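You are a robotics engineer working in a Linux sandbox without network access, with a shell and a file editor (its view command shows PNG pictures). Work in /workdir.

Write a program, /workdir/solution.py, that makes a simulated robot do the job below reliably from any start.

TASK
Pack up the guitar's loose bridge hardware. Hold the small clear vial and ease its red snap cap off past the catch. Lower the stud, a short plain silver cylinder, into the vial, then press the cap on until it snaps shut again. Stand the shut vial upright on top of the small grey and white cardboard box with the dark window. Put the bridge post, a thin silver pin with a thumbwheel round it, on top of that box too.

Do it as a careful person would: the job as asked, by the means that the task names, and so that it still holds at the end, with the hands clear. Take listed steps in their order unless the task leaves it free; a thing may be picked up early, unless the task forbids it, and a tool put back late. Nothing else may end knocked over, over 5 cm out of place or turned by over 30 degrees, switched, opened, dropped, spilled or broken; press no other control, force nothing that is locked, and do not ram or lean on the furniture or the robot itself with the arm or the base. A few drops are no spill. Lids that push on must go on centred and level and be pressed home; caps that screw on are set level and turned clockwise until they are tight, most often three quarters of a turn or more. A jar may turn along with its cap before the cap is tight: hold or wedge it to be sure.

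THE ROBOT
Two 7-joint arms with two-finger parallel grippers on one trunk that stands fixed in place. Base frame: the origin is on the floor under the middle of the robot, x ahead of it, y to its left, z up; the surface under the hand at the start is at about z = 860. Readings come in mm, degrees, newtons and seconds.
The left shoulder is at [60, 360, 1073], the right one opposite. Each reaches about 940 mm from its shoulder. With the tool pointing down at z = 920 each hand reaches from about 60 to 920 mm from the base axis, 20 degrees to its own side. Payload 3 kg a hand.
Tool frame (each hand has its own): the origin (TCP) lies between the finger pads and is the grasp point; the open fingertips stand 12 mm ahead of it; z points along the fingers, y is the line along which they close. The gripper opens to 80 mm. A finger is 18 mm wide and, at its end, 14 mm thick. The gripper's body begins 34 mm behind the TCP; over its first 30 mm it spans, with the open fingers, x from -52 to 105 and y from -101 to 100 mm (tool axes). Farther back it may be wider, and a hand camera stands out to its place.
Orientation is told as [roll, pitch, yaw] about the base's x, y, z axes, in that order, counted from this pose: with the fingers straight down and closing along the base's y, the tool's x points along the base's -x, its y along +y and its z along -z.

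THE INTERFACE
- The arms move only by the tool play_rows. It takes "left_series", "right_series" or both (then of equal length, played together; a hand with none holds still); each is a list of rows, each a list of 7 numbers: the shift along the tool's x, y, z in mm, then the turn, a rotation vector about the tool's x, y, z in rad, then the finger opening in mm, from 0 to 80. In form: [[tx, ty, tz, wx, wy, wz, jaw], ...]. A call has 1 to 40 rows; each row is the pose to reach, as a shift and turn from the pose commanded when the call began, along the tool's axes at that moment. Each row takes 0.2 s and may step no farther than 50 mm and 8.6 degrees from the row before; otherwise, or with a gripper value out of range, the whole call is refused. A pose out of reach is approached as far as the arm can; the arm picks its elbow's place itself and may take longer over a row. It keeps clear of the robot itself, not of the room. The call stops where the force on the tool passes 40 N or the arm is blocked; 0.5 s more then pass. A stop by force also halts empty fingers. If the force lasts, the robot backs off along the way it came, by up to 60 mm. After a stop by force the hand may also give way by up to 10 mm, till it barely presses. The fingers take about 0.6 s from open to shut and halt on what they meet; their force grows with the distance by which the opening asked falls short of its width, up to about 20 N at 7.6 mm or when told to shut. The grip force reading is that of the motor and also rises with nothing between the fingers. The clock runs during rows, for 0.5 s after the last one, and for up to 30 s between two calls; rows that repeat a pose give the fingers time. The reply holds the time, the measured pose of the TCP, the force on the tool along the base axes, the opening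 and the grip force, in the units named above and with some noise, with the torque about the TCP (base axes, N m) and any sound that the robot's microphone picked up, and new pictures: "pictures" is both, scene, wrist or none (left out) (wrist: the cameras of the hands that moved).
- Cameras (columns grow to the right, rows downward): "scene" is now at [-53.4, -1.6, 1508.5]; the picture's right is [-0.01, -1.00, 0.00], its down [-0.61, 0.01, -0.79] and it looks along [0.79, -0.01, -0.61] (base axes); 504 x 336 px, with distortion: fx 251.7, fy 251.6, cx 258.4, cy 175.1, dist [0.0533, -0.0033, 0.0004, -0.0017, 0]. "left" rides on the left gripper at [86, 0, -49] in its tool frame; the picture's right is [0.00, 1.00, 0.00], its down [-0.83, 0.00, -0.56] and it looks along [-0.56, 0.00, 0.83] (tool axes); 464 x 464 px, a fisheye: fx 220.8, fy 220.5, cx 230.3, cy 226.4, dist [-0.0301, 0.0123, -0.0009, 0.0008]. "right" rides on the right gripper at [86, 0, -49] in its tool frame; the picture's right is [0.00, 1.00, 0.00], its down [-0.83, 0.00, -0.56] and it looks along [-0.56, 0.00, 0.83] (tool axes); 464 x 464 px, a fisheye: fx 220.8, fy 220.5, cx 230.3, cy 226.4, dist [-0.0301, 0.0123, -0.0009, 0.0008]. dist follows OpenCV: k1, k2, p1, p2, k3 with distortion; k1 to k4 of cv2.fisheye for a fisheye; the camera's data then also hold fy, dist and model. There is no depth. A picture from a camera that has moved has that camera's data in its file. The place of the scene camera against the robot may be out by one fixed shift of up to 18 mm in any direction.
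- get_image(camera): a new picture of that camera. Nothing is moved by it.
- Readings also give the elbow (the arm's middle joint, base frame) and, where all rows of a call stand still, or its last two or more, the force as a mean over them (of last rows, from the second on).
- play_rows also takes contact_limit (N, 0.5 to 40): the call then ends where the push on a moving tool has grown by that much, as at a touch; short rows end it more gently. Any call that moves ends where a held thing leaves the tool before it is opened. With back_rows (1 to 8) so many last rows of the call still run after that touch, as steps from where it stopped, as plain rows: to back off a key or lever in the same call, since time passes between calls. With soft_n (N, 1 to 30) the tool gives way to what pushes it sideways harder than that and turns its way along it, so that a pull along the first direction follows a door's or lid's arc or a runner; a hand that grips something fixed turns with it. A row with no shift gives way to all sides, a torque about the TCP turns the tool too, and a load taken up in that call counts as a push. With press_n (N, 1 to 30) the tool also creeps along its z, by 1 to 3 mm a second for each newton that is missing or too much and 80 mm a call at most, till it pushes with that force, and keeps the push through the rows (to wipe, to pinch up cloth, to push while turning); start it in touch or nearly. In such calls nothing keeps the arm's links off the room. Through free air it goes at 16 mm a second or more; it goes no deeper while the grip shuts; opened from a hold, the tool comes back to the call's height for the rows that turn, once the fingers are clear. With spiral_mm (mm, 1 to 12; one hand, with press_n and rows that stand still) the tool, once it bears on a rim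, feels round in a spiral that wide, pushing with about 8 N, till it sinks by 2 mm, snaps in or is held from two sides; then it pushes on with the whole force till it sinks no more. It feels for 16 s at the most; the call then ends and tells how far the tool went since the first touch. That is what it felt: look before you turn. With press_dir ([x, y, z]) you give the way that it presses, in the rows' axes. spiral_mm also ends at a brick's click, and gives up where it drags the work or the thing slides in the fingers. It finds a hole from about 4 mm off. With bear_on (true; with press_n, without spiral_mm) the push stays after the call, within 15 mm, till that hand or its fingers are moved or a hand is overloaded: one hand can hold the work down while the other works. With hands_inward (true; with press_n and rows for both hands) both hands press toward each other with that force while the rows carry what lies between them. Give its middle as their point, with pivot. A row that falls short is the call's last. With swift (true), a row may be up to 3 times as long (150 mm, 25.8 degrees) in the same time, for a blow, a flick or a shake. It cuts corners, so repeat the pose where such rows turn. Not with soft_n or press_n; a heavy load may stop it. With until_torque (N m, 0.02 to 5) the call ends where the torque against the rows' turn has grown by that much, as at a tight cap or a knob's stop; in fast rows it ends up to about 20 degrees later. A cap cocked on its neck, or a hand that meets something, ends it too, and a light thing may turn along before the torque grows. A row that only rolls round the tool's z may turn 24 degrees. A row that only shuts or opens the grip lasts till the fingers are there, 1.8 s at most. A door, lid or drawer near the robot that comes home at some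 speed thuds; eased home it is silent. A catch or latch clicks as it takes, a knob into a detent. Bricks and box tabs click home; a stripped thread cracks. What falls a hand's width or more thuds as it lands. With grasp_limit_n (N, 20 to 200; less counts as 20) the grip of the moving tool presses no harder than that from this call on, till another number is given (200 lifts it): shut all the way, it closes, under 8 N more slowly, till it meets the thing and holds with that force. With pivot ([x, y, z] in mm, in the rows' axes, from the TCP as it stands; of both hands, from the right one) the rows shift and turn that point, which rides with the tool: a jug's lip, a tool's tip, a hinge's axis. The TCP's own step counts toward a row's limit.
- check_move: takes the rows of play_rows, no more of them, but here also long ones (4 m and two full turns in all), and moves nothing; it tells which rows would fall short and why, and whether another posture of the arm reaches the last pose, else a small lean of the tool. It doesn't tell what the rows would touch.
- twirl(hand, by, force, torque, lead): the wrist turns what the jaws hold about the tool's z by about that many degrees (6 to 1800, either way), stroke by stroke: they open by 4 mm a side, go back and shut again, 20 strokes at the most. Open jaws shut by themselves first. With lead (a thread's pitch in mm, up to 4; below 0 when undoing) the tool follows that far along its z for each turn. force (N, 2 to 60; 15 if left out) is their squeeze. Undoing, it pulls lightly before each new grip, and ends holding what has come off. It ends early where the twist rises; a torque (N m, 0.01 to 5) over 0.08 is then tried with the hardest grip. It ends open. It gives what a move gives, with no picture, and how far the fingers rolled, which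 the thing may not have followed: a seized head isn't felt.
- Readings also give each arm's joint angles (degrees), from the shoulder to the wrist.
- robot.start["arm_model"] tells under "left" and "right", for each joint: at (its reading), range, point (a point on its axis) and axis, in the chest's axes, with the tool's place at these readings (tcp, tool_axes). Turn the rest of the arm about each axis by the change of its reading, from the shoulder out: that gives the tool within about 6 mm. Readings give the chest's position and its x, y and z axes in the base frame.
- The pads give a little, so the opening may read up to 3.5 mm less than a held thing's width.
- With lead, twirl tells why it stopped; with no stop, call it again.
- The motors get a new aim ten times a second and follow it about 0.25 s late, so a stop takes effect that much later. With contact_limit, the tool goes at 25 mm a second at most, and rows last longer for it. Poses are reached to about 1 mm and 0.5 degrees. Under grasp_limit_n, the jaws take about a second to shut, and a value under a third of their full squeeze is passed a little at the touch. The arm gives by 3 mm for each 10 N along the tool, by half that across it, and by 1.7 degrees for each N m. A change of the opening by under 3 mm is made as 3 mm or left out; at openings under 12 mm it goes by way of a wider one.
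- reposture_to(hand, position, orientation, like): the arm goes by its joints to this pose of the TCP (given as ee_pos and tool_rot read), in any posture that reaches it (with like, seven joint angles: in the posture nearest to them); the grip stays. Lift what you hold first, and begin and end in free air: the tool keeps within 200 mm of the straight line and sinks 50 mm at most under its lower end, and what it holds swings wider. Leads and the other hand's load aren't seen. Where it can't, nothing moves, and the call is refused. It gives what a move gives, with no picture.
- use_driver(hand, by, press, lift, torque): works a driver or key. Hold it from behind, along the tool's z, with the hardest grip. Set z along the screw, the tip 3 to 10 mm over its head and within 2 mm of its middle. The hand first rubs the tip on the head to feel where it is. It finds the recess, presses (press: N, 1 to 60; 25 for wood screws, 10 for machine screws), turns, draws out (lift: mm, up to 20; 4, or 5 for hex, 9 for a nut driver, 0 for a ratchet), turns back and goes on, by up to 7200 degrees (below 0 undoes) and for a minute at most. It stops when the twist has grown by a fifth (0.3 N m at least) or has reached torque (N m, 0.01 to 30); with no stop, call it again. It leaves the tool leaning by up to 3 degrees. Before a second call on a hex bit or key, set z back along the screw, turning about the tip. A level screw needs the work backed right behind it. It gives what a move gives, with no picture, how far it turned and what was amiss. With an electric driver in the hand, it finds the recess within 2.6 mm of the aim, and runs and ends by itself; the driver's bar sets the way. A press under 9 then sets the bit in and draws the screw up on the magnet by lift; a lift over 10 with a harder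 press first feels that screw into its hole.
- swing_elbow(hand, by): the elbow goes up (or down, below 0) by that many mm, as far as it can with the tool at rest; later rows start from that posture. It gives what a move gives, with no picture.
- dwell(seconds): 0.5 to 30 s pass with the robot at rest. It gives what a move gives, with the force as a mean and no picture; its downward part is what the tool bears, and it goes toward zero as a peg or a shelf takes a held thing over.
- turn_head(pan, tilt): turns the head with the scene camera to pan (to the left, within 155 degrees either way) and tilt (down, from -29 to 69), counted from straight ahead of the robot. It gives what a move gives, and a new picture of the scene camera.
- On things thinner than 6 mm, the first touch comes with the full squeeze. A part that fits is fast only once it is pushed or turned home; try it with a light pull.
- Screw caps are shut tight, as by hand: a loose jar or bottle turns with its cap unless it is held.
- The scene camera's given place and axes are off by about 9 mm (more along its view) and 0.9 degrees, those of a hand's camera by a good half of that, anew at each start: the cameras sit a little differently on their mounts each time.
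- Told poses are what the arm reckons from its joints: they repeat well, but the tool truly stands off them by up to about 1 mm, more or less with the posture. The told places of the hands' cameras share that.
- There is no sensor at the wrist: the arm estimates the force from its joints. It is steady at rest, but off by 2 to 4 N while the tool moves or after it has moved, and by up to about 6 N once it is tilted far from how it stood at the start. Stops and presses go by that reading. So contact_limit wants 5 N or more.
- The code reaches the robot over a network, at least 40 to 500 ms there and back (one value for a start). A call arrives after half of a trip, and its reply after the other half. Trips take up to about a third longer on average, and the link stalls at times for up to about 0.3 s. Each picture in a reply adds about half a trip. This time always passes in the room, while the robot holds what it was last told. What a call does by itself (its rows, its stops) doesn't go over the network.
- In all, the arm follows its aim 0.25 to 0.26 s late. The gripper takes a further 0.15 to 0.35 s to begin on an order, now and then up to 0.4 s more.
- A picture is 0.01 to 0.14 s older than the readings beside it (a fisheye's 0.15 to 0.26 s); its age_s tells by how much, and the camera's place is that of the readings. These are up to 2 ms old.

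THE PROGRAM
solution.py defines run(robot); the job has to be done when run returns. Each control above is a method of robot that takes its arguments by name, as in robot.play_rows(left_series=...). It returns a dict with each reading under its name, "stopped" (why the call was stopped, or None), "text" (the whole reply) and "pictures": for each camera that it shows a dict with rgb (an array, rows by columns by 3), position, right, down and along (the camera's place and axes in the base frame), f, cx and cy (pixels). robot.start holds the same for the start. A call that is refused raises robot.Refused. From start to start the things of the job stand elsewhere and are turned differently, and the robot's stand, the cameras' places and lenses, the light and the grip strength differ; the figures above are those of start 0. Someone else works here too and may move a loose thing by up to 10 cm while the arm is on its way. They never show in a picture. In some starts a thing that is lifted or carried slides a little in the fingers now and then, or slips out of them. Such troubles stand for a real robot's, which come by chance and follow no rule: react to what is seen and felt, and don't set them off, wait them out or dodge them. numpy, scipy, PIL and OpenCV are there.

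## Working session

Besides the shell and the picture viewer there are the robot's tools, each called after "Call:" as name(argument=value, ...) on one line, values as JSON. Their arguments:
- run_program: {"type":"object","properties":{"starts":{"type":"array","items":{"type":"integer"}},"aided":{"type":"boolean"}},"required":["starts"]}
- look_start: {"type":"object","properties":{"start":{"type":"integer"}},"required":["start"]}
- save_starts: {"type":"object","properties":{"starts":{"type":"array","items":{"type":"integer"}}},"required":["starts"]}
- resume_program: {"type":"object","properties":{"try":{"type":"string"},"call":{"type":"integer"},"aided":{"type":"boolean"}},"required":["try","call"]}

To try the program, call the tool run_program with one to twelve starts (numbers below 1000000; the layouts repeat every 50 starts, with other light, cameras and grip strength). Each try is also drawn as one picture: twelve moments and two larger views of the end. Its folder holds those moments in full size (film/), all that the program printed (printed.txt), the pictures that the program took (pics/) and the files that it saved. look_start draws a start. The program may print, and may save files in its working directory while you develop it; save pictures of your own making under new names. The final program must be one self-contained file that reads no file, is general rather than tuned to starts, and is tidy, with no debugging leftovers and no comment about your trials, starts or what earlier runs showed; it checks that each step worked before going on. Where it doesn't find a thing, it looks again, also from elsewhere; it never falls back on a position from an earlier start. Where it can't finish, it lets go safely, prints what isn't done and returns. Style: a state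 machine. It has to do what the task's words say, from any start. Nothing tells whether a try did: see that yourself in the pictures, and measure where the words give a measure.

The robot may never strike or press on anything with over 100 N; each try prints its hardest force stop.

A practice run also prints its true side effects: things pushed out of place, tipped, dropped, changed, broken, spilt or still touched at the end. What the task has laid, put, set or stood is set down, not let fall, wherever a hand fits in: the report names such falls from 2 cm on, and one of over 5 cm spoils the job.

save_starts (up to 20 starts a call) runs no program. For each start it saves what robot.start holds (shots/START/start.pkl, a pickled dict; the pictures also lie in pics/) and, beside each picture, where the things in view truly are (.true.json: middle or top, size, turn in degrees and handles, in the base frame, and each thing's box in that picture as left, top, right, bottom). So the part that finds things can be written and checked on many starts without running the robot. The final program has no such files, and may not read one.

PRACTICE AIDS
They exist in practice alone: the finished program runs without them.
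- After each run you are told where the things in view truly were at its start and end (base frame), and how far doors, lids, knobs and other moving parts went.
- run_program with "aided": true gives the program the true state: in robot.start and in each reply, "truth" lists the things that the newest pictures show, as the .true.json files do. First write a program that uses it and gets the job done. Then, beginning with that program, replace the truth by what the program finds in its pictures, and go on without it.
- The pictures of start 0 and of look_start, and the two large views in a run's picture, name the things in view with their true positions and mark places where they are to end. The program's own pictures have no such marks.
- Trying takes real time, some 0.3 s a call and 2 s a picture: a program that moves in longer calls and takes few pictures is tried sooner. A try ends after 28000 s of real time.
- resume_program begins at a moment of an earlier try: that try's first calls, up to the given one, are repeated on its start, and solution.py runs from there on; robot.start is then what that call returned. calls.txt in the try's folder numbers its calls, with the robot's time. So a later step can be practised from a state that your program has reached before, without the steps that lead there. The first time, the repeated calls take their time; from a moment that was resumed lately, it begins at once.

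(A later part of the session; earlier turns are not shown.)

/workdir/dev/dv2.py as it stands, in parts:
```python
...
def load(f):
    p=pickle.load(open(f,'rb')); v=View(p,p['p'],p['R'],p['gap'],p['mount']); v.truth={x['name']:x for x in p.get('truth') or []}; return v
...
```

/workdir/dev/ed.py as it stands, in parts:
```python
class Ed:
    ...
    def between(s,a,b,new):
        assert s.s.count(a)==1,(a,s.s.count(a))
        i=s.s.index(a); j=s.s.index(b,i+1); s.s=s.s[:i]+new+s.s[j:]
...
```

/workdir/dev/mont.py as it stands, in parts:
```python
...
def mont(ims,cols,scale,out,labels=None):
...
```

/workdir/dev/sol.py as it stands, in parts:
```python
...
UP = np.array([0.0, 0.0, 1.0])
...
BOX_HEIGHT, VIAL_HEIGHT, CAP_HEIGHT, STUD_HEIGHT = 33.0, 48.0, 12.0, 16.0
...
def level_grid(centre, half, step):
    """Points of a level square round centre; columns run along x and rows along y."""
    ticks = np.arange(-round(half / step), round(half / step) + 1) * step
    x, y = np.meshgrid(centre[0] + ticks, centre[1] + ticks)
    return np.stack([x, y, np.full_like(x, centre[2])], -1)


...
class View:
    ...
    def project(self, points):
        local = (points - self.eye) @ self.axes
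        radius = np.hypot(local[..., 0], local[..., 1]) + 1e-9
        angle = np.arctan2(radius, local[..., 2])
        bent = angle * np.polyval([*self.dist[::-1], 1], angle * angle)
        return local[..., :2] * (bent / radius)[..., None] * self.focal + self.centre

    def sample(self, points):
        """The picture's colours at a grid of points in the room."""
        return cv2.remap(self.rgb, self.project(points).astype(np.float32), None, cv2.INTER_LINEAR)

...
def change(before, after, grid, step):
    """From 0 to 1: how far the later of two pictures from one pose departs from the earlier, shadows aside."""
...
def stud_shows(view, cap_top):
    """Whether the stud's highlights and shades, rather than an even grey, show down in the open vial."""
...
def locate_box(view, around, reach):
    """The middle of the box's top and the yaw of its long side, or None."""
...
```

```bash
cd /workdir/dev; sed -n 880,1290p sol.py
```

```text
        """Tries grasps till the fingers get down round the thing, grips it and returns the grasp."""
        for grasp in grasps:
            self.failed.append(grasp)
            if self.straddle(hand, sighting, grasp):
                if not hand.grip(sighting.kind, sighting.rest.grip):
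                    break
                self.failed, self.setbacks = [], 0
                self.lost.discard(sighting.kind.name)
                return grasp
        raise Setback(f"the fingers didn't get round the {sighting.kind.name}")

    def straddle(self, hand, sighting, grasp):
        """Looks once more from just above the thing and feels its way down; tells whether it got low enough."""
        kind, rest = sighting.kind, sighting.rest
        grip = sighting.place[2] - rest.height + rest.grip
        from_above = sighting.sure and rest.name == "lying" and not grasp.tilt
        over = at_height(sighting.place, grip + 35) + (70 if from_above else 0) * heading(grasp.yaw)
        hand.travel(over, grasp.yaw, grasp.tilt, grasp.opening)
        if not from_above and hand.sink_to(over[2]):
            return False
        if sighting.sure:
            closer = identify(hand.look(), kind, sighting.place, 8, [rest])
            if closer.score < 0.8 * kind.least:
                self.failed.pop()
                raise Setback(f"the {kind.name} is no longer where it was")
            if from_above or not sighting.view or apart(closer.place, sighting.place) < 3.5:
                sighting = closer       # a slanting look is misled by a thing that stands on a thin sheet
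        hand.settle(at_height(middle_of(sighting) + grasp.shift * heading(grasp.yaw), hand.tcp[2]))
        if (sighting.sure and grasp.tilt < 20) or rest.grip > 30:
            return (hand.lower_onto(grip, 4, 0) or grip) < grip + 5
        touch = hand.lower_onto(grip, 10, min(3 + 2 * len(self.failed), 9))
        if touch is None:
            hand.lift(2, 2)
        return (touch or grip) < grip + (5 if sighting.sure else 25)

    def set_down(self, hand, place, yaw, tilt):
        """Stands what the hand holds on the surface at that place and lets go."""
        kind, height = hand.holds, place[2] + hand.hang
        hand.travel(at_height(place, height + 25), yaw, tilt)
        if hand.lower_onto(height, 12, hand.hang - 7) is None:
            raise Setback(f"nothing bears the {kind.name}")
        hand.release()
        self.places[kind.name] = place
        hand.lift(max(hand.hang, 30))

    @property
    def cap_top(self):
        return self.left.tcp + self.cap_offset

    def go_over_vice(self, height, aim=0.0):
        """Brings the right hand, from its own side, to that height over the top of the vial."""
        left, right = self.left, self.right
        if apart(right.tcp, self.cap_top) > 30:
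            right.travel(VICE + self.cap_offset + ENTRY + height * UP, VICE_YAW, right.tilt if right.holds else 0)
            if apart(left.tcp, VICE) > 30:
                left.move(VICE, -90, -90)
            right.move(self.cap_top + height * UP)
        right.settle(self.cap_top + [0, aim, height])

    def leave_vice(self):
        right = self.right
        if self.cap_offset is not None and apart(right.tcp, self.cap_top) < 100:
            height = max(self.cap_top[2] + 20, right.tcp[2])
            right.move(at_height(right.tcp, height))
            right.move(at_height(self.cap_top + ENTRY, height))

    def grip_cap_in_vice(self):
        """Sees how high the cap stands and grips it with the fingertips clear of the vial's shoulder."""
        right = self.right
        if right.holds:
            right.release(20)
        self.go_over_vice(15)
        top = cap_top_under(right.look(), self.cap_top)
        if top is None:
            self.opened = True
            self.lose(CAP, VICE)
            raise Setback("the cap isn't on the vial")
        self.cap_offset[2] = min(top - self.left.tcp[2], self.cap_offset[2] + 1)
        right.set_jaw(40)
        right.settle(at_height(self.cap_top, top - CAP_HEIGHT + FINGER))
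        if not right.grip(CAP, FINGER):
            raise Setback("the fingers didn't get round the cap")
        self.lost.discard(CAP.name)

    def leave_vial_to_right(self, kind):
        self.right.holds, self.right.hang, self.cap_offset = kind, kind.rests[0].grip, None
        self.left.release(25)
        self.withdraw_left()

    def withdraw_left(self):
        self.left.move(self.left.tcp + [0, 130, 0])
        self.left.move(self.left.tcp + [0, 80, 70], 0, 0)

    def aim_for(self, kind):
        return self.AIMS[self.misses[kind.name] % len(self.AIMS)]

    def missed_vial(self, kind):
        """Backs off; once every aim has been tried, the thing is to be put down and taken afresh."""
        self.right.lift(15)
        self.misses[kind.name] += 1
        if not self.aim_for(kind):
            self.carrier, self.turn = self.right, 0.0
        return Setback(f"the {kind.name} missed the vial")

    def check_shut(self):
        if not self.opened and self.link.has_heard("pop"):
            raise Setback("the cap has popped off")

    def check_vial(self, view):
        top = self.places[VIAL.name] + VIAL_HEIGHT * UP
        if identify(view, VIAL, top - 6 * UP, 10, VIAL.rests[:1], top[2]).score < VIAL.least:
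            self.vial_set = False
            self.lose(VIAL, top)
            raise Setback("the vial doesn't stand on the box")

    # -- the states

    def prepare(self):
        self.left.calibrate(np.array([520, 300, BENCH + 220]))
        self.make_way_for(self.right, SHARED)
        self.right.calibrate(np.array([520, -100, BENCH + 220]))
        self.find_box(220, 190)
        self.baseline = self.right.sweep()
        return self.take_vial

    def take_vial(self):
        then = self.stand_vial if self.packed and not self.opened else self.hand_over
        return self.take(OPEN_VIAL if self.opened else VIAL, SHARED, 260, then)

    def hand_over(self):
        left, right = self.left, self.right
        below = right.hang - 14
        self.check_shut()
        right.travel(at_height(VICE, BENCH), VICE_YAW)
        left.move(VICE + [0, 230, 50], -90, -90, 50)
        right.move(VICE + below * UP)
        left.move(VICE + [0, 60, 0])
        left.settle(right.tcp - below * UP)
        if not left.grip(right.holds, 14):
            raise Setback("the left fingers didn't get round the vial")
        self.cap_offset = at_height(right.tcp - left.tcp, VIAL_HEIGHT - 14)
        self.places.pop(right.holds.name)
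        right.release(20)
        return self.resume()

    def open_vial(self):
        self.grip_cap_in_vice()
        self.opened = True
        self.right.lift(16, 1.5)
        if self.right.push < -8:
            self.opened = False
            raise Setback("the cap didn't come off")
        return self.resume()

    def park_cap(self):
        self.leave_vice()
        spot = free_spot(self.right.look(), SHARED - [0, 60, 0], VICE[1] + ENTRY[1])
        self.set_down(self.right, spot, VICE_YAW, 0)
        return self.resume()

    def take_stud(self):
        self.leave_vice()
        return self.take(STUD, self.box[0], 200, self.insert_stud)

    def insert_stud(self):
        right = self.right
        self.go_over_vice(22, self.aim_for(STUD))
        seated = self.cap_top[2] - CAP_HEIGHT + FINGER - 3
        touch = right.lower_onto(seated, 12, 1)
        if touch is not None and touch > seated + 3:
            raise self.missed_vial(STUD)
        self.packed, self.places[STUD.name] = None, VICE
        right.release(9)
        return self.check_stud

    def check_stud(self):
        right = self.right
        self.go_over_vice(60)
        right.move(self.cap_top + [0, 55, 60])
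        self.packed = stud_shows(right.look(), self.cap_top)
        self.leave_vice()
        if not self.packed:
            self.lose(STUD, self.places.get(STUD.name, VICE))
            raise Setback("the stud isn't in the vial")
        self.places.pop(STUD.name, None)
        self.lost.discard(STUD.name)
        return self.take_cap

    def take_cap(self):
        self.leave_vice()
        known = self.places[CAP.name]
        if CAP.name in self.lost or self.setbacks or apart(self.left.tcp, VICE) > 30:
            return self.take(CAP, SHARED, 260, self.shut_vial)
        parked = Sighting(CAP, CAP.rests[0], at_height(known, BENCH + 6), 0, 1, None, True)
        self.pick(self.right, parked, [Grasp(VICE_YAW, 0, 0, 44)])
        return self.shut_vial

    def shut_vial(self):
        right = self.right
        self.go_over_vice(14, self.aim_for(CAP))
        self.link.sounds.clear()
        free = right.push
        for step in [6] + [2] * 13:
            right.lift(-step, 1)
            if self.link.has_heard("snap") or right.push - free > 24:
                break
        right.lift(max(right.push - free, 0) * 0.45, 2)
        if not self.link.has_heard("snap"):
            raise self.missed_vial(CAP)
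        self.opened = False
        self.places.pop(CAP.name, None)
        self.link.sounds.clear()
        return self.take_back

    def take_back(self):
        if not self.right.holds or self.right.tcp[2] > self.cap_top[2] + 6:
            self.grip_cap_in_vice()
        self.check_shut()
        self.leave_vial_to_right(VIAL)
        return self.stand_vial

    def stand_vial(self):
        right = self.right
        self.check_shut()
        self.find_box(150, right.yaws(self.box[0], self.box[1] + 90, 180, 0)[0])
        self.check_shut()
        middle, way = self.box
        self.set_down(right, middle + 38 * heading(way), right.yaws(middle, way + 90, 180, 0)[0], 0)
        self.vial_set = True
        self.check_vial(right.look_down_on(middle, 170))
        return self.resume()

    def take_post(self):
        return self.take(POST, np.array([490, 290, BENCH]), 260, self.put_post)

    def put_post(self):
        right = self.right
        middle, way = self.box
        yaw = right.yaws(middle, way, 360)[0]
        right.travel(middle - 105 * heading(way), yaw, right.tilt)
        right.move(at_height(right.tcp, BENCH + 130))
        before = right.look()
        middle, way = self.box = locate_box(before, middle, 120) or self.box
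        way = way % 180 - 180
        place = middle - 35 * heading(way)
        self.set_down(right, place, yaw, right.tilt)
        right.travel(before.tcp, yaw, right.tilt)
        after = right.look()
        self.post_set = change(before, after, level_grid(place + 6 * UP, 20, 0.75), 0.75).mean() > 0.02
        self.check_vial(after)
        if not self.post_set:
            self.lose(POST, place)
            raise Setback("the post isn't on the box")
        return None

    def bring_round(self):
        """Takes up a thing that is out of the right hand's way, or lies badly, to bring it to the shared spot."""
        hand = self.hand_for(self.sighting.place)
        self.make_way_for(hand, SHARED)
        self.pick(hand, self.sighting, self.grasps(hand, self.sighting))
        self.carrier, self.turn = hand, hand.yaw - self.sighting.yaw
        return self.set_aside

    def set_aside(self):
        """Puts that thing down, turned so that it can be tipped up if it lies."""
        hand = self.carrier
        self.leave_vice()
        self.make_way_for(hand, SHARED)
        periods = (15,) if hand.holds is POST else (360, 180) if hand.holds is VIAL else (180,)
        yaw = next(yaw for period in periods for yaw in hand.yaws(SHARED, TIP_YAW + self.turn, period))
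        hand.travel(SHARED + 60 * heading(yaw), yaw, hand.tilt)
        self.set_down(hand, free_spot(hand.look(), SHARED, SHARED[1] + 60), yaw, hand.tilt)
        self.carrier = None
        return self.resume()

    def tip_up(self):
        """Gives a thing a quarter turn round the line along which the fingers close."""
        right, sighting = self.right, self.sighting
        kind = sighting.kind
        yaw = TIP_YAW if sighting.rest is UPTURNED else right.yaws(SHARED, sighting.yaw, 180, TIP_YAW)[0]
        self.pick(right, sighting, [Grasp(yaw, TIP_FROM, 0, kind.width + 19)])
        self.carrier, self.turn = right, 0.0
        right.hang = 30 if kind.length > 30 else 21
        place = at_height(right.tcp, BENCH)
        right.lift(35)
        right.move(tilt=TIP_TO)
        if right.lower_onto(BENCH + right.hang, 12, 10) is None:
            raise Setback(f"nothing bears the {kind.name}")
        right.release()
        right.lift(35)
        self.places[kind.name], self.carrier = place, None
        return self.resume()

    def recover(self):
        """Notes what has come off or slipped, and draws the hands back from the bench."""
        if not self.opened and self.link.has_heard("pop"):
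            self.note_pop()
        for hand in (self.right, self.left):
            if hand.slipped:
                self.note_slip(hand)
            if not hand.holds and hand.jaw == 0:
                hand.release(20)
            if hand.tcp[2] < HOVER - 5:
                hand.lift(HOVER - hand.tcp[2])
        if self.cap_offset is None and self.left.tilt < -45:
            self.withdraw_left()
        return self.resume()

    # -- setbacks

    def note_pop(self):
        """The cap has come off unasked: it is in the right hand or has fallen, and the vial is in the vice or has."""
        right = self.right
        self.opened, self.vial_set = True, False
        self.places.pop(VIAL.name, None)
        self.lost.discard(VIAL.name)
        if right.holds:
            right.holds, right.hang = CAP, FINGER
        else:
            self.lose(CAP, right.tcp)
        if self.cap_offset is None:
            self.lose_open_vial(right.tcp)

    def note_slip(self, hand):
        """What slips right over the vial may have landed in it or on it."""
        kind, hand.holds, self.carrier = hand.holds, None, None
        if hand is self.left and self.cap_offset is not None:
            kind, self.cap_offset = OPEN_VIAL if self.opened else VIAL, None
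        elif self.cap_offset is not None and apart(hand.tcp, self.cap_top) < 25:
            if kind is CAP:
                self.opened = False
                self.link.sounds.clear()
            else:
                self.packed = None
        if kind is OPEN_VIAL:
            self.lose_open_vial(hand.tcp)
        else:
            self.lose(kind, hand.tcp)

    def lose_open_vial(self, near):
        self.lose(OPEN_VIAL, near)
        if self.packed:
            self.packed, self.places[STUD.name] = None, near
            self.lost.add(STUD.name)

    def resume(self):
        """The state that follows from what is done and what is held."""
        holds = self.right.holds
        if not self.baseline:
            return self.prepare
        if self.carrier:
            return self.set_aside
        if self.vial_set:
            return None if self.post_set else self.put_post if holds else self.take_post
        if holds is CAP and self.opened and (self.cap_offset is None or not self.packed):
            return self.park_cap
        if self.cap_offset is None:
            if not holds:
                return self.take_vial
            return self.stand_vial if self.packed and not self.opened else self.hand_over
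        if not self.opened:
            return self.take_back if self.packed else self.open_vial
        if self.packed is None:
            return self.check_stud
        if self.packed:
            return self.shut_vial if holds else self.take_cap
        return self.insert_stud if holds else self.take_stud

    def empty_hands(self):
        for hand in (self.right, self.left):
            if hand.holds and (hand is self.right or self.cap_offset is None):
                self.carrier = hand
                self.set_aside()
        if self.cap_offset is not None:
            kind = OPEN_VIAL if self.opened else VIAL
            self.go_over_vice(20)
            self.right.set_jaw(45)
            self.right.settle(self.cap_top + (kind.rests[0].grip - VIAL_HEIGHT) * UP)
            if not self.right.grip(kind, 0):
                raise Setback(f"the fingers didn't get round the {kind.name}")
            self.leave_vial_to_right(kind)
            self.empty_hands()

    def give_up(self):
        """Puts down what the hands hold, and tells what is left to do."""
        for _ in range(4):
            try:
                self.recover()
                self.empty_hands()
                break
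            except Setback as setback:
                print(f"give_up: {setback}")
        steps = {"open the vial": self.opened or self.packed,
                 "put the stud in": self.packed,
                 "shut the vial": self.packed and not self.opened,
                 "stand the vial on the box": self.vial_set,
                 "put the post on the box": self.post_set}
        print("Not done:", ", ".join(step for step, done in steps.items() if not done))


def run(robot):
    Job(robot).run()
```

```bash
cd /workdir/dev; cat shim.py; cat dv2.py; cat mont.py; cat fb.py; cat x_fault.py; cat db.py; cat x_drop.py; cat lv.sh
```

```text
# ================================================================ development only
import pickle as _pk, time as _time, traceback as _tb
_N = {'cap': 'red vial cap', 'vial': 'fret wire vial', 'stud': 'tailpiece stud', 'post': 'bridge post', 'box': 'bridge box'}
_T, _S = {}, {'n': 0, 'calls': 0, 'f': None, 'state': '', 'job': None, 'shown': {}}
np.set_printoptions(suppress=True, precision=1, linewidth=200)
def _log(*a):
    if _S['f'] is None: _S['f'] = open('log.txt', 'w')
    print(*a, file=_S['f']); _S['f'].flush()
_call = Link.call
def _call2(self, control, **kw):
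    r = _call(self, control, **kw); _S['calls'] += 1
    for x in r.get('truth') or []: _T[x['name']] = x
    if control == 'play_rows':
        h = 'left' if 'left_series' in kw else 'right'
        ex = ' | '.join(l for l in r['text'].split('\n') if not l.startswith(('t:', 'left_', 'right_', 'chest', 'head pan', 'left joints', 'right joints')))
        _log(f"    #{_S['calls']} t{r['t']:.0f} {h[0]} n{len(kw[h+'_series'])}", np.array(r[h + '_ee_pos']), np.array(r[h + '_tool_rot']), 'F', np.array(r[h + '_wrist_force']), 'gap', r[h + '_finger_gap'], 'J7', r[h + '_joint angles'][6], 'cl' if 'contact_limit' in kw else '', ex[:140])
    elif 'heard' in r['text']: _log('    heard', re.findall('heard: (.*)', r['text']))
    return r
Link.call = _call2
_look = Hand.look
def _look2(self):
    v = _look(self); r = self.link.readings; pic = dict(r['pictures'][self.name]); pic.update(p=self.tcp, R=self.tool, gap=self.gap, truth=r.get('truth'), hand=self.name, mount=self.mount)
    tag = f"{_S['n']:02d}_{_S['state']}"; _S['n'] += 1; _pk.dump(pic, open(tag + '.pkl', 'wb')); s = ''
    for k, n in _N.items():
        t = _T.get(n)
        if t and _S['shown'].get(k) != (t['centre'], t['yaw'], t['tilt']):
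            _S['shown'][k] = (t['centre'], t['yaw'], t['tilt']); s += f" {k}{_S['shown'][k]}"
    _log(f"  #{_S['calls']} look", tag, self.name, s); return v
Hand.look = _look2
def _err(s):
    t = _T.get(_N[{'vial':'cap','open vial':'vial'}.get(s.kind.name,s.kind.name)])
    if not t: return ''
    c = np.array(t['centre'])
    if s.kind.name == 'post' and s.rest.name == 'lying': c = c - 6.8 * heading(t['yaw'])
    return f"err {(s.place - c)[:2]} yaw {s.yaw} dyaw {(s.yaw - t['yaw'] + 180) % 360 - 180:.0f}"
_ident = identify
def identify(view, kind, near, *a, **k):
    s = _ident(view, kind, near, *a, **k); _log('      ident', kind.name, s.rest.name, s.place, f'{s.score:.2f}', _err(s)); return s
_spots = likely_spots
def likely_spots(*a, **k):
    r = _spots(*a, **k); _log('      spots', [round(float(x[0]), 2) for x in r[:5]]); return r
def _wrap(name):
    f = globals()[name]
    def g(*a, **k):
        r = f(*a, **k); _log('     ', name, r); return r
    globals()[name] = g
for _n in ('locate_box', 'free_spot', 'cap_top_under', 'mount_from_fingers', 'changed_way', 'is_alone', 'stud_shows'): _wrap(_n)
_cp = changed_places
def changed_places(*a):
    r = _cp(*a); _log('      changed', [(round(float(x), 2), p.round().astype(int).tolist()) for x, p in sorted(r, key=lambda q: -q[0])[:4]]); return r
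_str = Job.straddle
def _str2(self, hand, s, g):
    r = _str(self, hand, s, g); _log('      straddle', s.kind.name, s.rest.name, 'sure' if s.sure else 'UNSURE', np.array(g), r, hand.tcp); return r
Job.straddle = _str2
def _state(name):
    f = getattr(Job, name)
    def g(self, *a):
        _S['state'] = name; _log('STATE', name)
        try: return f(self, *a)
        except Setback as e: _log('SETBACK', e); raise
    g.__name__ = name; setattr(Job, name, g)
for _n in re.findall(r'def (\w+)\(self\)', _SRC_STATES): _state(_n)
_run = run
def run(robot):
    for x in robot.start.get('truth') or []: _T[x['name']] = x
    try: _run(robot)
    except Exception: _log(_tb.format_exc()); raise
import pickle,glob,sys,importlib,numpy as np,cv2
sys.path.insert(0,'/workdir/dev')
import sol; from sol import *
def load(f):
    p=pickle.load(open(f,'rb')); v=View(p,p['p'],p['R'],p['gap'],p['mount']); v.truth={x['name']:x for x in p.get('truth') or []}; return v
def top(v,c,half,step,z=860):
    g=level_grid(np.array([c[0],c[1],z],float),half,step); im=v.sample(g)*v.sees(g)[...,None]
    return np.ascontiguousarray(im.transpose(1,0,2)[::-1,::-1,::-1]).clip(0,255).astype(np.uint8)  # x up, y left
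def px(p,c,half,step): return int((c[1]+half-p[1])/step),int((c[0]+half-p[0])/step)
import sys,pickle,numpy as np,cv2
from PIL import Image
def load(f):
    if f.endswith('.pkl'): return pickle.load(open(f,'rb'))['rgb']
    return np.array(Image.open(f).convert('RGB'))
def mont(ims,cols,scale,out,labels=None):
    ims=[cv2.resize(i,None,fx=scale,fy=scale,interpolation=cv2.INTER_CUBIC) for i in ims]
    h=max(i.shape[0] for i in ims); w=max(i.shape[1] for i in ims)
    rows=(len(ims)+cols-1)//cols; M=np.zeros((rows*h,cols*w,3),np.uint8)
    for k,i in enumerate(ims):
        i=i.copy()
        if labels: cv2.putText(i,str(labels[k]),(3,14),0,0.5,(255,255,0),1)
        M[k//cols*h:k//cols*h+i.shape[0],k%cols*w:k%cols*w+i.shape[1]]=i
    Image.fromarray(M).save(out)
if __name__=='__main__':
    cols=int(sys.argv[1]); sc=float(sys.argv[2]); a=sys.argv[3:]; crop=None
    if ',' in a[0]: crop=[int(v) for v in a[0].split(',')]; a=a[1:]
    ims=[load(f) for f in a]
    if crop: ims=[i[crop[1]:crop[3],crop[0]:crop[2]] for i in ims]
    mont(ims,cols,sc,'/workdir/dev/m.png',[f.split('/')[-1] for f in a])
import sys,subprocess
open('/workdir/dev/x_f.py','w').write('\nFAULTS='+sys.argv[1]+'\n'+open('/workdir/dev/x_fault.py').read())
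subprocess.run(['python3','/workdir/dev/build.py','/workdir/dev/x_f.py'])

# fault injection for practice: opens the fingers on the way, as a slip would
import os as _os, json as _json
_start = re.search(r'start(\d+)', _os.getcwd())
_FAULTS = [list(f) for f in FAULTS.get(int(_start[1]) if _start else -1, [])]   # [state, mm carried in that state]
_play = Hand.play
_C = {'state': None, 'mm': 0}
def _play2(self, rows, **o):
    if _C['state'] != _S['state']: _C.update(state=_S['state'], mm=0)
    f = next((f for f in _FAULTS if f[0] == _S['state']), None)
    if not (f and self.holds) or 'contact_limit' in o or (self.name == 'left' and _S['job'].cap_offset is not None): return _play(self, rows, **o)
    P = np.vstack([np.zeros(3), np.array(rows, float)[:, :3]]); run = _C['mm'] + np.cumsum(np.linalg.norm(np.diff(P, axis=0), axis=1))
    if run[-1] < f[1]: _C['mm'] = run[-1]; return _play(self, rows, **o)
    k = int(np.argmax(run >= f[1])); _FAULTS.remove(f); g = self.gap + 5
    ser = [[*map(float, r), self.jaw if i < k else g] for i, r in enumerate(rows[:k + 4])]
    ser += [ser[-1]] * min(3, 40 - len(ser))
    self.link.call('play_rows', **{self.name + '_series': ser}); _log('FAULT', f, self.tcp)
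    self.link.call('dwell', seconds=1.0)
    return _play(self, [[0] * 6] * 3)
Hand.play = _play2
_init = Job.__init__
def _init2(self, robot): _init(self, robot); _S['job'] = self
Job.__init__ = _init2
import sys,subprocess
open('/workdir/dev/x_f.py','w').write('\nPLAN='+sys.argv[1]+'\n'+open('/workdir/dev/x_drop.py').read())
subprocess.run(['python3','/workdir/dev/build.py','/workdir/dev/x_f.py'])

# drop test: carries a thing to random points of its usual path, drops it, and lets the program recover it
import os as _os
_seed = int(re.search(r'start(\d+)', _os.getcwd())[1])
class _Done(Exception): pass
def _drive(job, state, until):
    job.setbacks = 0; n = 0; msgs = []
    while state and state.__name__ != until:
        n += 1
        if job.setbacks > 5 or n > 22: return False, msgs
        try: state = state()
        except Setback as e: msgs.append(f'{state.__name__}:{str(e)[:34]}'); job.setbacks += 1; state = job.recover
    return True, msgs
def _drop(job, a, b, u, name):
    r = job.right; z = CLEAR + r.hang
    if PLAN[1].get('high') and name in ('stud', 'cap'):
        p = VICE + ENTRY + [0, 0, 50]; way = unit(-ENTRY) if u > 0.5 else UP
        at = p + way * (u - 0.5) * 100
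        r.travel(at - 28 * way, VICE_YAW, r.tilt)
        rows = [[*map(float, (way * 14 * k) @ r.tool), 0, 0, 0, r.gap + 5] for k in range(1, 5)]
        job.link.call('play_rows', right_series=rows); job.link.call('dwell', seconds=2.0)
        job.link.call('play_rows', right_series=[[0, 0, 0, 0, 0, 0, 0]] * 3)
        _log('FAULT', name, r.tcp); return r.tcp
    near, far = sorted(apart(p, r.shoulder) for p in (a, b))
    mid = at_height(r.shoulder, z) + min(far, (near + far) / 2 + 50) * heading(r.bearing((a + b) / 2))
    a, b = at_height(a, z), at_height(b, z)
    p, q, w = (a, mid, 2 * u) if u < 0.5 else (mid, b, 2 * u - 1)
    way = unit(q - p); at = p + (q - p) * w
    r.travel(at - 28 * way, r.yaws(at, _rng.uniform(60, 160), 360)[0], r.lean(at))
    rows = [[*map(float, (way * 14 * k) @ r.tool), 0, 0, 0, r.gap + 5] for k in range(1, 5)]
    job.link.call('play_rows', right_series=rows); job.link.call('dwell', seconds=2.0)
    job.link.call('play_rows', right_series=[[0, 0, 0, 0, 0, 0, 0]] * 3)
    _log('FAULT', name, r.tcp); return r.tcp
_rng = np.random.default_rng(_seed + PLAN[0])
def run(robot):
    for x in robot.start.get('truth') or []: _T[x['name']] = x
    job = Job(robot); state = job.prepare
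    try:
        for name, until in (('vial0', 'hand_over'), ('stud', 'insert_stud'), ('cap', 'shut_vial'), ('vial', 'stand_vial'), ('post', 'put_post')):
            if not any(PLAN[1].get(k) for k in ['vial0', 'stud', 'cap', 'vial', 'post'][['vial0', 'stud', 'cap', 'vial', 'post'].index(name):]): return
            ok, msgs = _drive(job, state, until)
            if not ok: print('FAIL before', name, msgs); return
            if name == 'stud': home = job.right.tcp
            for i in range(PLAN[1].get(name, 0)):
                a, b = {'vial0': (SHARED, VICE), 'stud': (job.box[0] + [49, 52, 0], VICE + ENTRY), 'cap': (SHARED - [0, 60, 0], VICE + ENTRY), 'vial': (VICE, job.box[0]), 'post': (SHARED, job.box[0])}[name]
                try: at = _drop(job, a, b, _rng.uniform(0.02, 0.98), name)
                except Setback: at = job.right.tcp; _log('FAULT natural', at)
                t0, c0 = job.link.readings['t'], _S['calls']
                _S['first'] = None
                ok, msgs = _drive(job, job.recover, until)
                line = f"{name} {'ok' if ok else 'FAIL'} #{c0} from {at[:2].round()} -> {_S['first']} {job.link.readings['t'] - t0:.0f}s {msgs[:3]}"
                _log('RESULT', line, 'now', _T.get(_N.get(name, 'cap'), {}).get('tilt'))
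                if not ok: print(line); return
            state = getattr(job, until)
    except Exception: _log(_tb.format_exc()); raise
_sc = Job.search_changes
def _sc2(self, kind, at):
    r = _sc(self, kind, at); t = _T.get(_N[{'open vial': 'vial', 'vial': 'cap'}.get(kind.name, kind.name)])
    if _S.get('first') is None and t: _S['first'] = (t['centre'], t['tilt'])
    if r: _log('      found', r.rest.name, r.place, r.yaw, f'{r.score:.2f}', 'sure' if r.sure else 'UNSURE', _err(r))
    return r
Job.search_changes = _sc2
#!/bin/bash
# compact log view: lv.sh log [from-regex]
awk -v pat="${2:-FAULT}" '$0~pat{p=1} p' $1 | grep -E "^(STATE|SETBACK|FAULT|RESULT)|changed |found|straddle|heard|stopped in.*limit at 40" | grep -vE "STATE (recover|take_|bring_round|set_aside)" | sed -E 's/ +/ /g; s/np.float64//g; s/the fingers didn.t get round/NOGRIP/; s/straddle (stud|cap|vial|post)/str/; s/\| stopped in.*limit at 40.*/ F40/; s/stops so far.* N//' | cut -c1-${3:-135}
```

Call:
resume_program(try="022_start25", call=270, aided=true)

```text
start 25: the program ran to its end; ended at 451 s after 13 calls; force stops 0; side effects: fret vial is still touched; picture: runs/023_start25/film.png
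truly, at the start (base frame, mm): fret wire vial middle [500.0, 100.0, 878.0], turned -90.0 degrees; tailpiece stud middle [797.0, -210.0, 868.0], turned -90.0 degrees; bridge box middle [748.0, -262.0, 876.0], turned -68.0 degrees; bridge post middle [450.0, 387.0, 867.0], turned -156.0 degrees; unfinished guitar body middle [548.0, -340.0, 899.0], turned -95.0 degrees; body routing template middle [471.0, -238.0, 868.0], turned -90.0 degrees; red vial cap middle [500.0, 100.0, 902.0], turned -90.0 degrees; green pencil middle [609.0, -467.0, 925.0], turned 121.0 degrees; box flap middle [723.0, -203.0, 877.0], turned to -0.0 degrees (shut 0.0, open 150.0); drill chuck key middle [732.0, -350.0, 869.0], turned -180.0 degrees; small yellow screwdriver middle [743.0, -366.0, 866.0], turned 43.0 degrees; amber screwdriver middle [764.0, -370.0, 868.0], turned 53.0 degrees; black centre punch middle [757.0, -423.0, 865.0], turned -123.0 degrees; pickup test box middle [739.0, -103.0, 880.0], turned -122.0 degrees; cavity cover template middle [645.0, -50.0, 862.0], turned -90.0 degrees; test box level knob middle [752.0, -78.0, 903.0], turned to 0.0 degrees (shut 0.0, open 270.0)
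truly, at the end (base frame, mm): fret wire vial middle [530.0, 170.0, 1009.0], turned 159.0 degrees; tailpiece stud middle [530.0, 169.0, 1002.0], turned -29.0 degrees; bridge box middle [748.0, -262.0, 876.0], turned -68.0 degrees; red vial cap middle [481.0, 31.0, 866.0], turned 156.0 degrees; caliper slider middle [684.0, 11.0, 867.0], slid to -0.0 (shut 0.0, open 110.0); cavity cover template middle [645.0, -50.0, 862.0], turned -90.0 degrees; vernier caliper middle [662.0, -42.0, 866.0], turned -106.0 degrees; maple headstock veneer middle [695.0, 380.0, 861.0], turned -93.0 degrees; black humbucker pickup middle [820.0, 220.0, 869.0], turned -69.0 degrees; test box level knob middle [752.0, -78.0, 903.0], turned to 0.0 degrees (shut 0.0, open 270.0); test box toggle switch middle [703.0, -130.0, 908.0], turned to 32.0 degrees (shut 32.0, open -32.0); pickup test box middle [739.0, -103.0, 880.0], turned -122.0 degrees; middle bench drawer middle [553.0, 400.0, 731.0], slid to 0.0 (shut 0.0, open 340.0); glue brush middle [800.0, 421.0, 867.0], turned -77.0 degrees; cream humbucker pickup middle [895.0, 220.0, 869.0], turned -103.0 degrees; box flap middle [723.0, -203.0, 877.0], turned to -0.0 degrees (shut 0.0, open 150.0)
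truly, parts that move: box flap turns from 0 (shut) to 150 (open) degrees: -0 at the start, -0 to -0 on the way, -0 at the end; test box level knob turns from 0 (shut) to 270 (open) degrees: 0 at the start, 0 to 0 on the way, 0 at the end; middle bench drawer slides from 0 (shut) to 340 (open) mm: 0 at the start, 0 to 0 on the way, 0 at the end; caliper slider slides from 0 (shut) to 110 (open) mm: -0 at the start, -0 to -0 on the way, -0 at the end; test box toggle switch turns from 32 (shut) to -32 (open) degrees: 32 at the start, 32 to 32 on the way, 32 at the end
```

Call:
resume_program(try="022_start25", call=67, aided=true)

```text
start 25: the program ran to its end; ended at 104 s after 18 calls; force stops 0; side effects: fret vial is still touched; picture: runs/024_start25/film.png
truly, at the start (base frame, mm): fret wire vial middle [500.0, 100.0, 878.0], turned -90.0 degrees; tailpiece stud middle [797.0, -210.0, 868.0], turned -90.0 degrees; bridge box middle [748.0, -262.0, 876.0], turned -68.0 degrees; bridge post middle [450.0, 387.0, 867.0], turned -156.0 degrees; unfinished guitar body middle [548.0, -340.0, 899.0], turned -95.0 degrees; body routing template middle [471.0, -238.0, 868.0], turned -90.0 degrees; red vial cap middle [500.0, 100.0, 902.0], turned -90.0 degrees; green pencil middle [609.0, -467.0, 925.0], turned 121.0 degrees; box flap middle [723.0, -203.0, 877.0], turned to -0.0 degrees (shut 0.0, open 150.0); drill chuck key middle [732.0, -350.0, 869.0], turned -180.0 degrees; small yellow screwdriver middle [743.0, -366.0, 866.0], turned 43.0 degrees; amber screwdriver middle [764.0, -370.0, 868.0], turned 53.0 degrees; black centre punch middle [757.0, -423.0, 865.0], turned -123.0 degrees; pickup test box middle [739.0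, -103.0, 880.0], turned -122.0 degrees; cavity cover template middle [645.0, -50.0, 862.0], turned -90.0 degrees; test box level knob middle [752.0, -78.0, 903.0], turned to 0.0 degrees (shut 0.0, open 270.0)
truly, at the end (base frame, mm): fret wire vial middle [530.0, 170.0, 1009.0], turned 156.0 degrees; bridge box middle [748.0, -262.0, 876.0], turned -68.0 degrees; red vial cap middle [481.0, 31.0, 866.0], turned 156.0 degrees; caliper slider middle [684.0, 11.0, 867.0], slid to -0.0 (shut 0.0, open 110.0); cavity cover template middle [645.0, -50.0, 862.0], turned -90.0 degrees; vernier caliper middle [662.0, -42.0, 866.0], turned -106.0 degrees; maple headstock veneer middle [695.0, 380.0, 861.0], turned -93.0 degrees; black humbucker pickup middle [820.0, 220.0, 869.0], turned -69.0 degrees; test box level knob middle [752.0, -78.0, 903.0], turned to 0.0 degrees (shut 0.0, open 270.0); test box toggle switch middle [703.0, -130.0, 908.0], turned to 32.0 degrees (shut 32.0, open -32.0); pickup test box middle [739.0, -103.0, 880.0], turned -122.0 degrees; middle bench drawer middle [553.0, 400.0, 731.0], slid to 0.0 (shut 0.0, open 340.0); glue brush middle [800.0, 421.0, 867.0], turned -77.0 degrees; cream humbucker pickup middle [895.0, 220.0, 869.0], turned -103.0 degrees; box flap middle [723.0, -203.0, 877.0], turned to -0.0 degrees (shut 0.0, open 150.0); body routing template middle [471.0, -238.0, 868.0], turned -90.0 degrees
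truly, parts that move: box flap turns from 0 (shut) to 150 (open) degrees: -0 at the start, -0 to -0 on the way, -0 at the end; test box level knob turns from 0 (shut) to 270 (open) degrees: 0 at the start, 0 to 0 on the way, 0 at the end; middle bench drawer slides from 0 (shut) to 340 (open) mm: 0 at the start, 0 to 0 on the way, 0 at the end; caliper slider slides from 0 (shut) to 110 (open) mm: -0 at the start, -0 to -0 on the way, -0 at the end; test box toggle switch turns from 32 (shut) to -32 (open) degrees: 32 at the start, 32 to 32 on the way, 32 at the end
```

Call:
resume_program(try="022_start27", call=315, aided=true)

```text
start 27: the program ran to its end; ended at 563 s after 14 calls; force stops 0; side effects: fret vial is still touched; picture: runs/025_start27/film.png
truly, at the start (base frame, mm): fret wire vial middle [500.0, 50.0, 878.0], turned -90.0 degrees; tailpiece stud middle [797.0, -260.0, 868.0], turned -90.0 degrees; bridge box middle [748.0, -312.0, 876.0], turned -68.0 degrees; bridge post middle [561.0, 307.0, 867.0], turned 126.0 degrees; unfinished guitar body middle [548.0, -390.0, 899.0], turned -95.0 degrees; green pencil middle [609.0, -517.0, 925.0], turned 121.0 degrees; body routing template middle [470.0, -288.0, 868.0], turned -90.0 degrees; box flap middle [723.0, -253.0, 877.0], turned to -0.0 degrees (shut 0.0, open 150.0); drill chuck key middle [732.0, -401.0, 869.0], turned -180.0 degrees; small yellow screwdriver middle [743.0, -417.0, 866.0], turned 43.0 degrees; amber screwdriver middle [764.0, -421.0, 868.0], turned 53.0 degrees; red vial cap middle [500.0, 50.0, 902.0], turned -90.0 degrees; black centre punch middle [756.0, -474.0, 865.0], turned -123.0 degrees; pickup test box middle [739.0,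 -153.0, 880.0], turned -122.0 degrees; test box level knob middle [752.0, -128.0, 903.0], turned to 0.0 degrees (shut 0.0, open 270.0); black humbucker pickup middle [820.0, 170.0, 869.0], turned -69.0 degrees
truly, at the end (base frame, mm): fret wire vial middle [530.0, 170.0, 1008.0], turned 159.0 degrees; tailpiece stud middle [530.0, 169.0, 1002.0], turned 92.0 degrees; bridge box middle [748.0, -312.0, 876.0], turned -68.0 degrees; bridge post middle [561.0, 307.0, 867.0], turned 126.0 degrees; red vial cap middle [481.0, 30.0, 866.0], turned 156.0 degrees; maple headstock veneer middle [695.0, 330.0, 861.0], turned -93.0 degrees; caliper slider middle [684.0, -39.0, 867.0], slid to -0.0 (shut 0.0, open 110.0); vernier caliper middle [662.0, -92.0, 866.0], turned -106.0 degrees; cavity cover template middle [645.0, -100.0, 862.0], turned -90.0 degrees; black humbucker pickup middle [820.0, 170.0, 869.0], turned -69.0 degrees; middle bench drawer middle [553.0, 350.0, 731.0], slid to 0.0 (shut 0.0, open 340.0); glue brush middle [800.0, 370.0, 867.0], turned -77.0 degrees; test box level knob middle [752.0, -128.0, 903.0], turned to 0.0 degrees (shut 0.0, open 270.0); pickup test box middle [739.0, -153.0, 880.0], turned -122.0 degrees; cream humbucker pickup middle [895.0, 170.0, 869.0], turned -103.0 degrees; ink pad middle [925.0, 300.0, 868.0], turned -96.0 degrees
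truly, parts that move: box flap turns from 0 (shut) to 150 (open) degrees: -0 at the start, -0 to -0 on the way, -0 at the end; test box level knob turns from 0 (shut) to 270 (open) degrees: 0 at the start, 0 to 0 on the way, 0 at the end; middle bench drawer slides from 0 (shut) to 340 (open) mm: 0 at the start, 0 to 0 on the way, 0 at the end; caliper slider slides from 0 (shut) to 110 (open) mm: -0 at the start, -0 to -0 on the way, -0 at the end
```

```bash
cd /workdir/dev; ls ../runs/023_start25/*side*; python3 - <<'E'
from dv2 import *
from mont import mont
ims=[];L=[]
for r in ('023_start25','024_start25','025_start27'):
    for f in sorted(glob.glob(f'../runs/{r}/*side.pkl')):
        v=load(f); c=v.project(np.array([530,170,1005.])).astype(int); 
        im=np.pad(v.rgb,((60,60),(60,60),(0,0)))[c[1]:c[1]+120,c[0]:c[0]+120].astype(np.uint8); ims.append(im);L.append(r[:3]+f[-11:-9])
mont(ims,6,2.2,'m.png',L)
E
```

```text
../runs/023_start25/00_side.pkl
../runs/023_start25/01_side.pkl
../runs/023_start25/02_side.pkl
../runs/023_start25/03_side.pkl
../runs/023_start25/04_side.pkl
../runs/023_start25/05_side.pkl
```

View /workdir/dev/m.png

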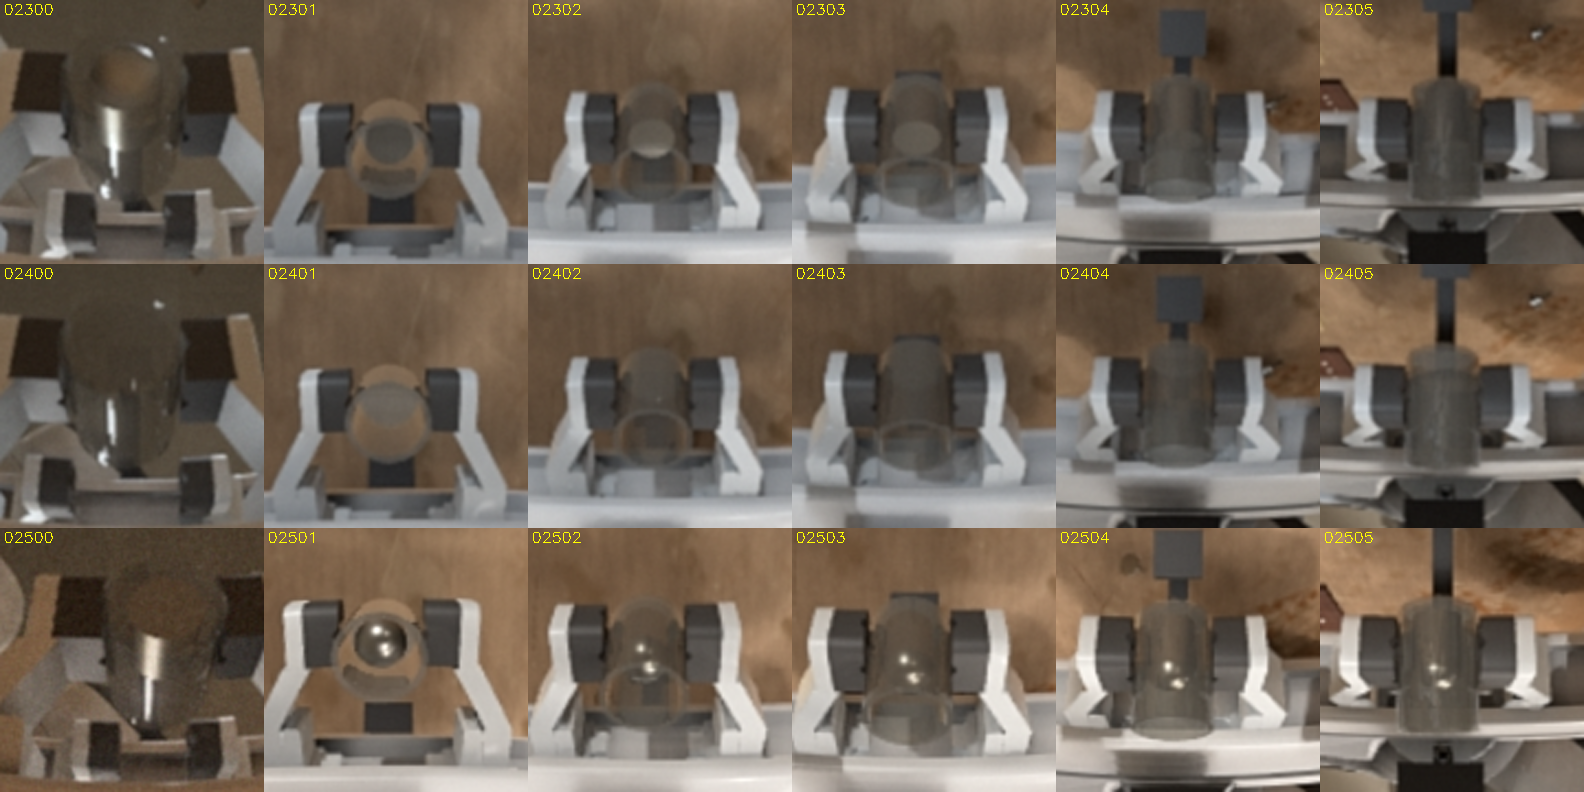

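```bash
cd /workdir/dev; python3 - <<'E'
from dv2 import *
from mont import mont
a=load('../runs/024_start25/00_side.pkl'); b=load('../runs/023_start25/00_side.pkl')
print(a.tcp,b.tcp,a.eye,a.mount)
ims=[]
for v in (a,b): v.mount=np.array(pickle.load(open(sorted(glob.glob('../runs/022_start25/*_prepare.pkl'))[2],'rb'))['mount'])
import re
print(open('../runs/022_start25/log.txt').read().count('mount_from'), re.findall('mount_from.*',open('../runs/022_start25/log.txt').read()))
m=np.array([float(x) for x in re.findall(r'mount_from_fingers \[(.*)\]',open('../runs/022_start25/log.txt').read())[0].split()])
a.mount=b.mount=m
c=np.array([530,170,1001.])
g=level_grid(c,20,0.5)
ch=change(a,b,g,0.5)
ims=[a.sample(g).astype(np.uint8),b.sample(g).astype(np.uint8),(np.dstack([ch]*3)*255).astype(np.uint8)]
mont(ims,3,5,'m.png')
r=np.linalg.norm(g-c,axis=-1)
print(ch[r<9].mean(), ch[r>13].mean())
E
```

```text
[ 529.9  170.3 1005.4] [ 530.3  169.7 1005.1] [529.81447891 219.29992537 919.4       ] [ 86.   0. -49.]
2 ['mount_from_fingers [ 85.8   2.1 -54.4]', 'mount_from_fingers [ 90.1   2.6 -55.7]']
0.5747113 0.06459047
```

View /workdir/dev/m.png

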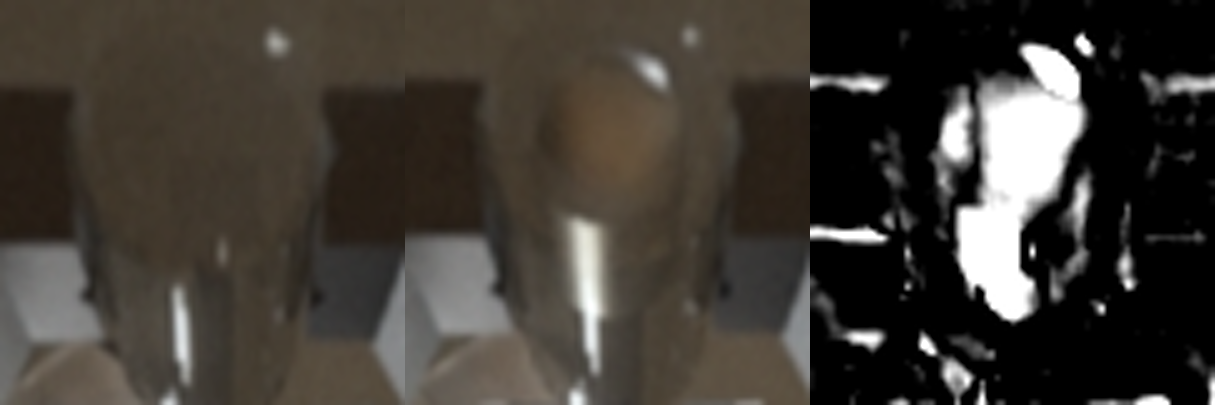

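```bash
cd /workdir/dev; cp sol.py sol_v5.py; python3 - <<'E'
from ed import Ed
with Ed() as e:
    e.between('def stud_shows(view, cap_top):','def locate_box(','''def stud_shows(empty, view, cap_top):
    """Whether something fills the stud's place in the vial, against a picture of the empty vial from the same pose."""
    centre = cap_top - (VIAL_HEIGHT - STUD_HEIGHT / 2 - 2) * UP
    grid = level_grid(centre, 20, 0.5)
    return change(empty, view, grid, 0.5)[np.linalg.norm(grid - centre, axis=-1) < 9].mean() > 0.15


''')
E
cat ed.py; grep -n "def stud_shows" -A9 sol.py
```

```text
class Ed:
    def __init__(s,f='/workdir/dev/sol.py'): s.f=f; s.s=open(f).read()
    def rep(s,a,b,n=1):
        assert s.s.count(a)==n,(a,s.s.count(a)); s.s=s.s.replace(a,b)
    def between(s,a,b,new):
        assert s.s.count(a)==1,(a,s.s.count(a))
        i=s.s.index(a); j=s.s.index(b,i+1); s.s=s.s[:i]+new+s.s[j:]
    def __enter__(s): return s
    def __exit__(s,t,*a):
        if t is None: compile(s.s,'sol','exec'); open(s.f,'w').write(s.s)
444:def stud_shows(empty, view, cap_top):
445-    """Whether something fills the stud's place in the vial, against a picture of the empty vial from the same pose."""
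446-    centre = cap_top - (VIAL_HEIGHT - STUD_HEIGHT / 2 - 2) * UP
447-    grid = level_grid(centre, 20, 0.5)
448-    return change(empty, view, grid, 0.5)[np.linalg.norm(grid - centre, axis=-1) < 9].mean() > 0.15
449-
450-
451-def locate_box(view, around, reach):
452-    """The middle of the box's top and the yaw of its long side, or None."""
453-    place, yaws = at_height(around, BENCH + BOX_HEIGHT), np.arange(0, 360, 6.0)
```

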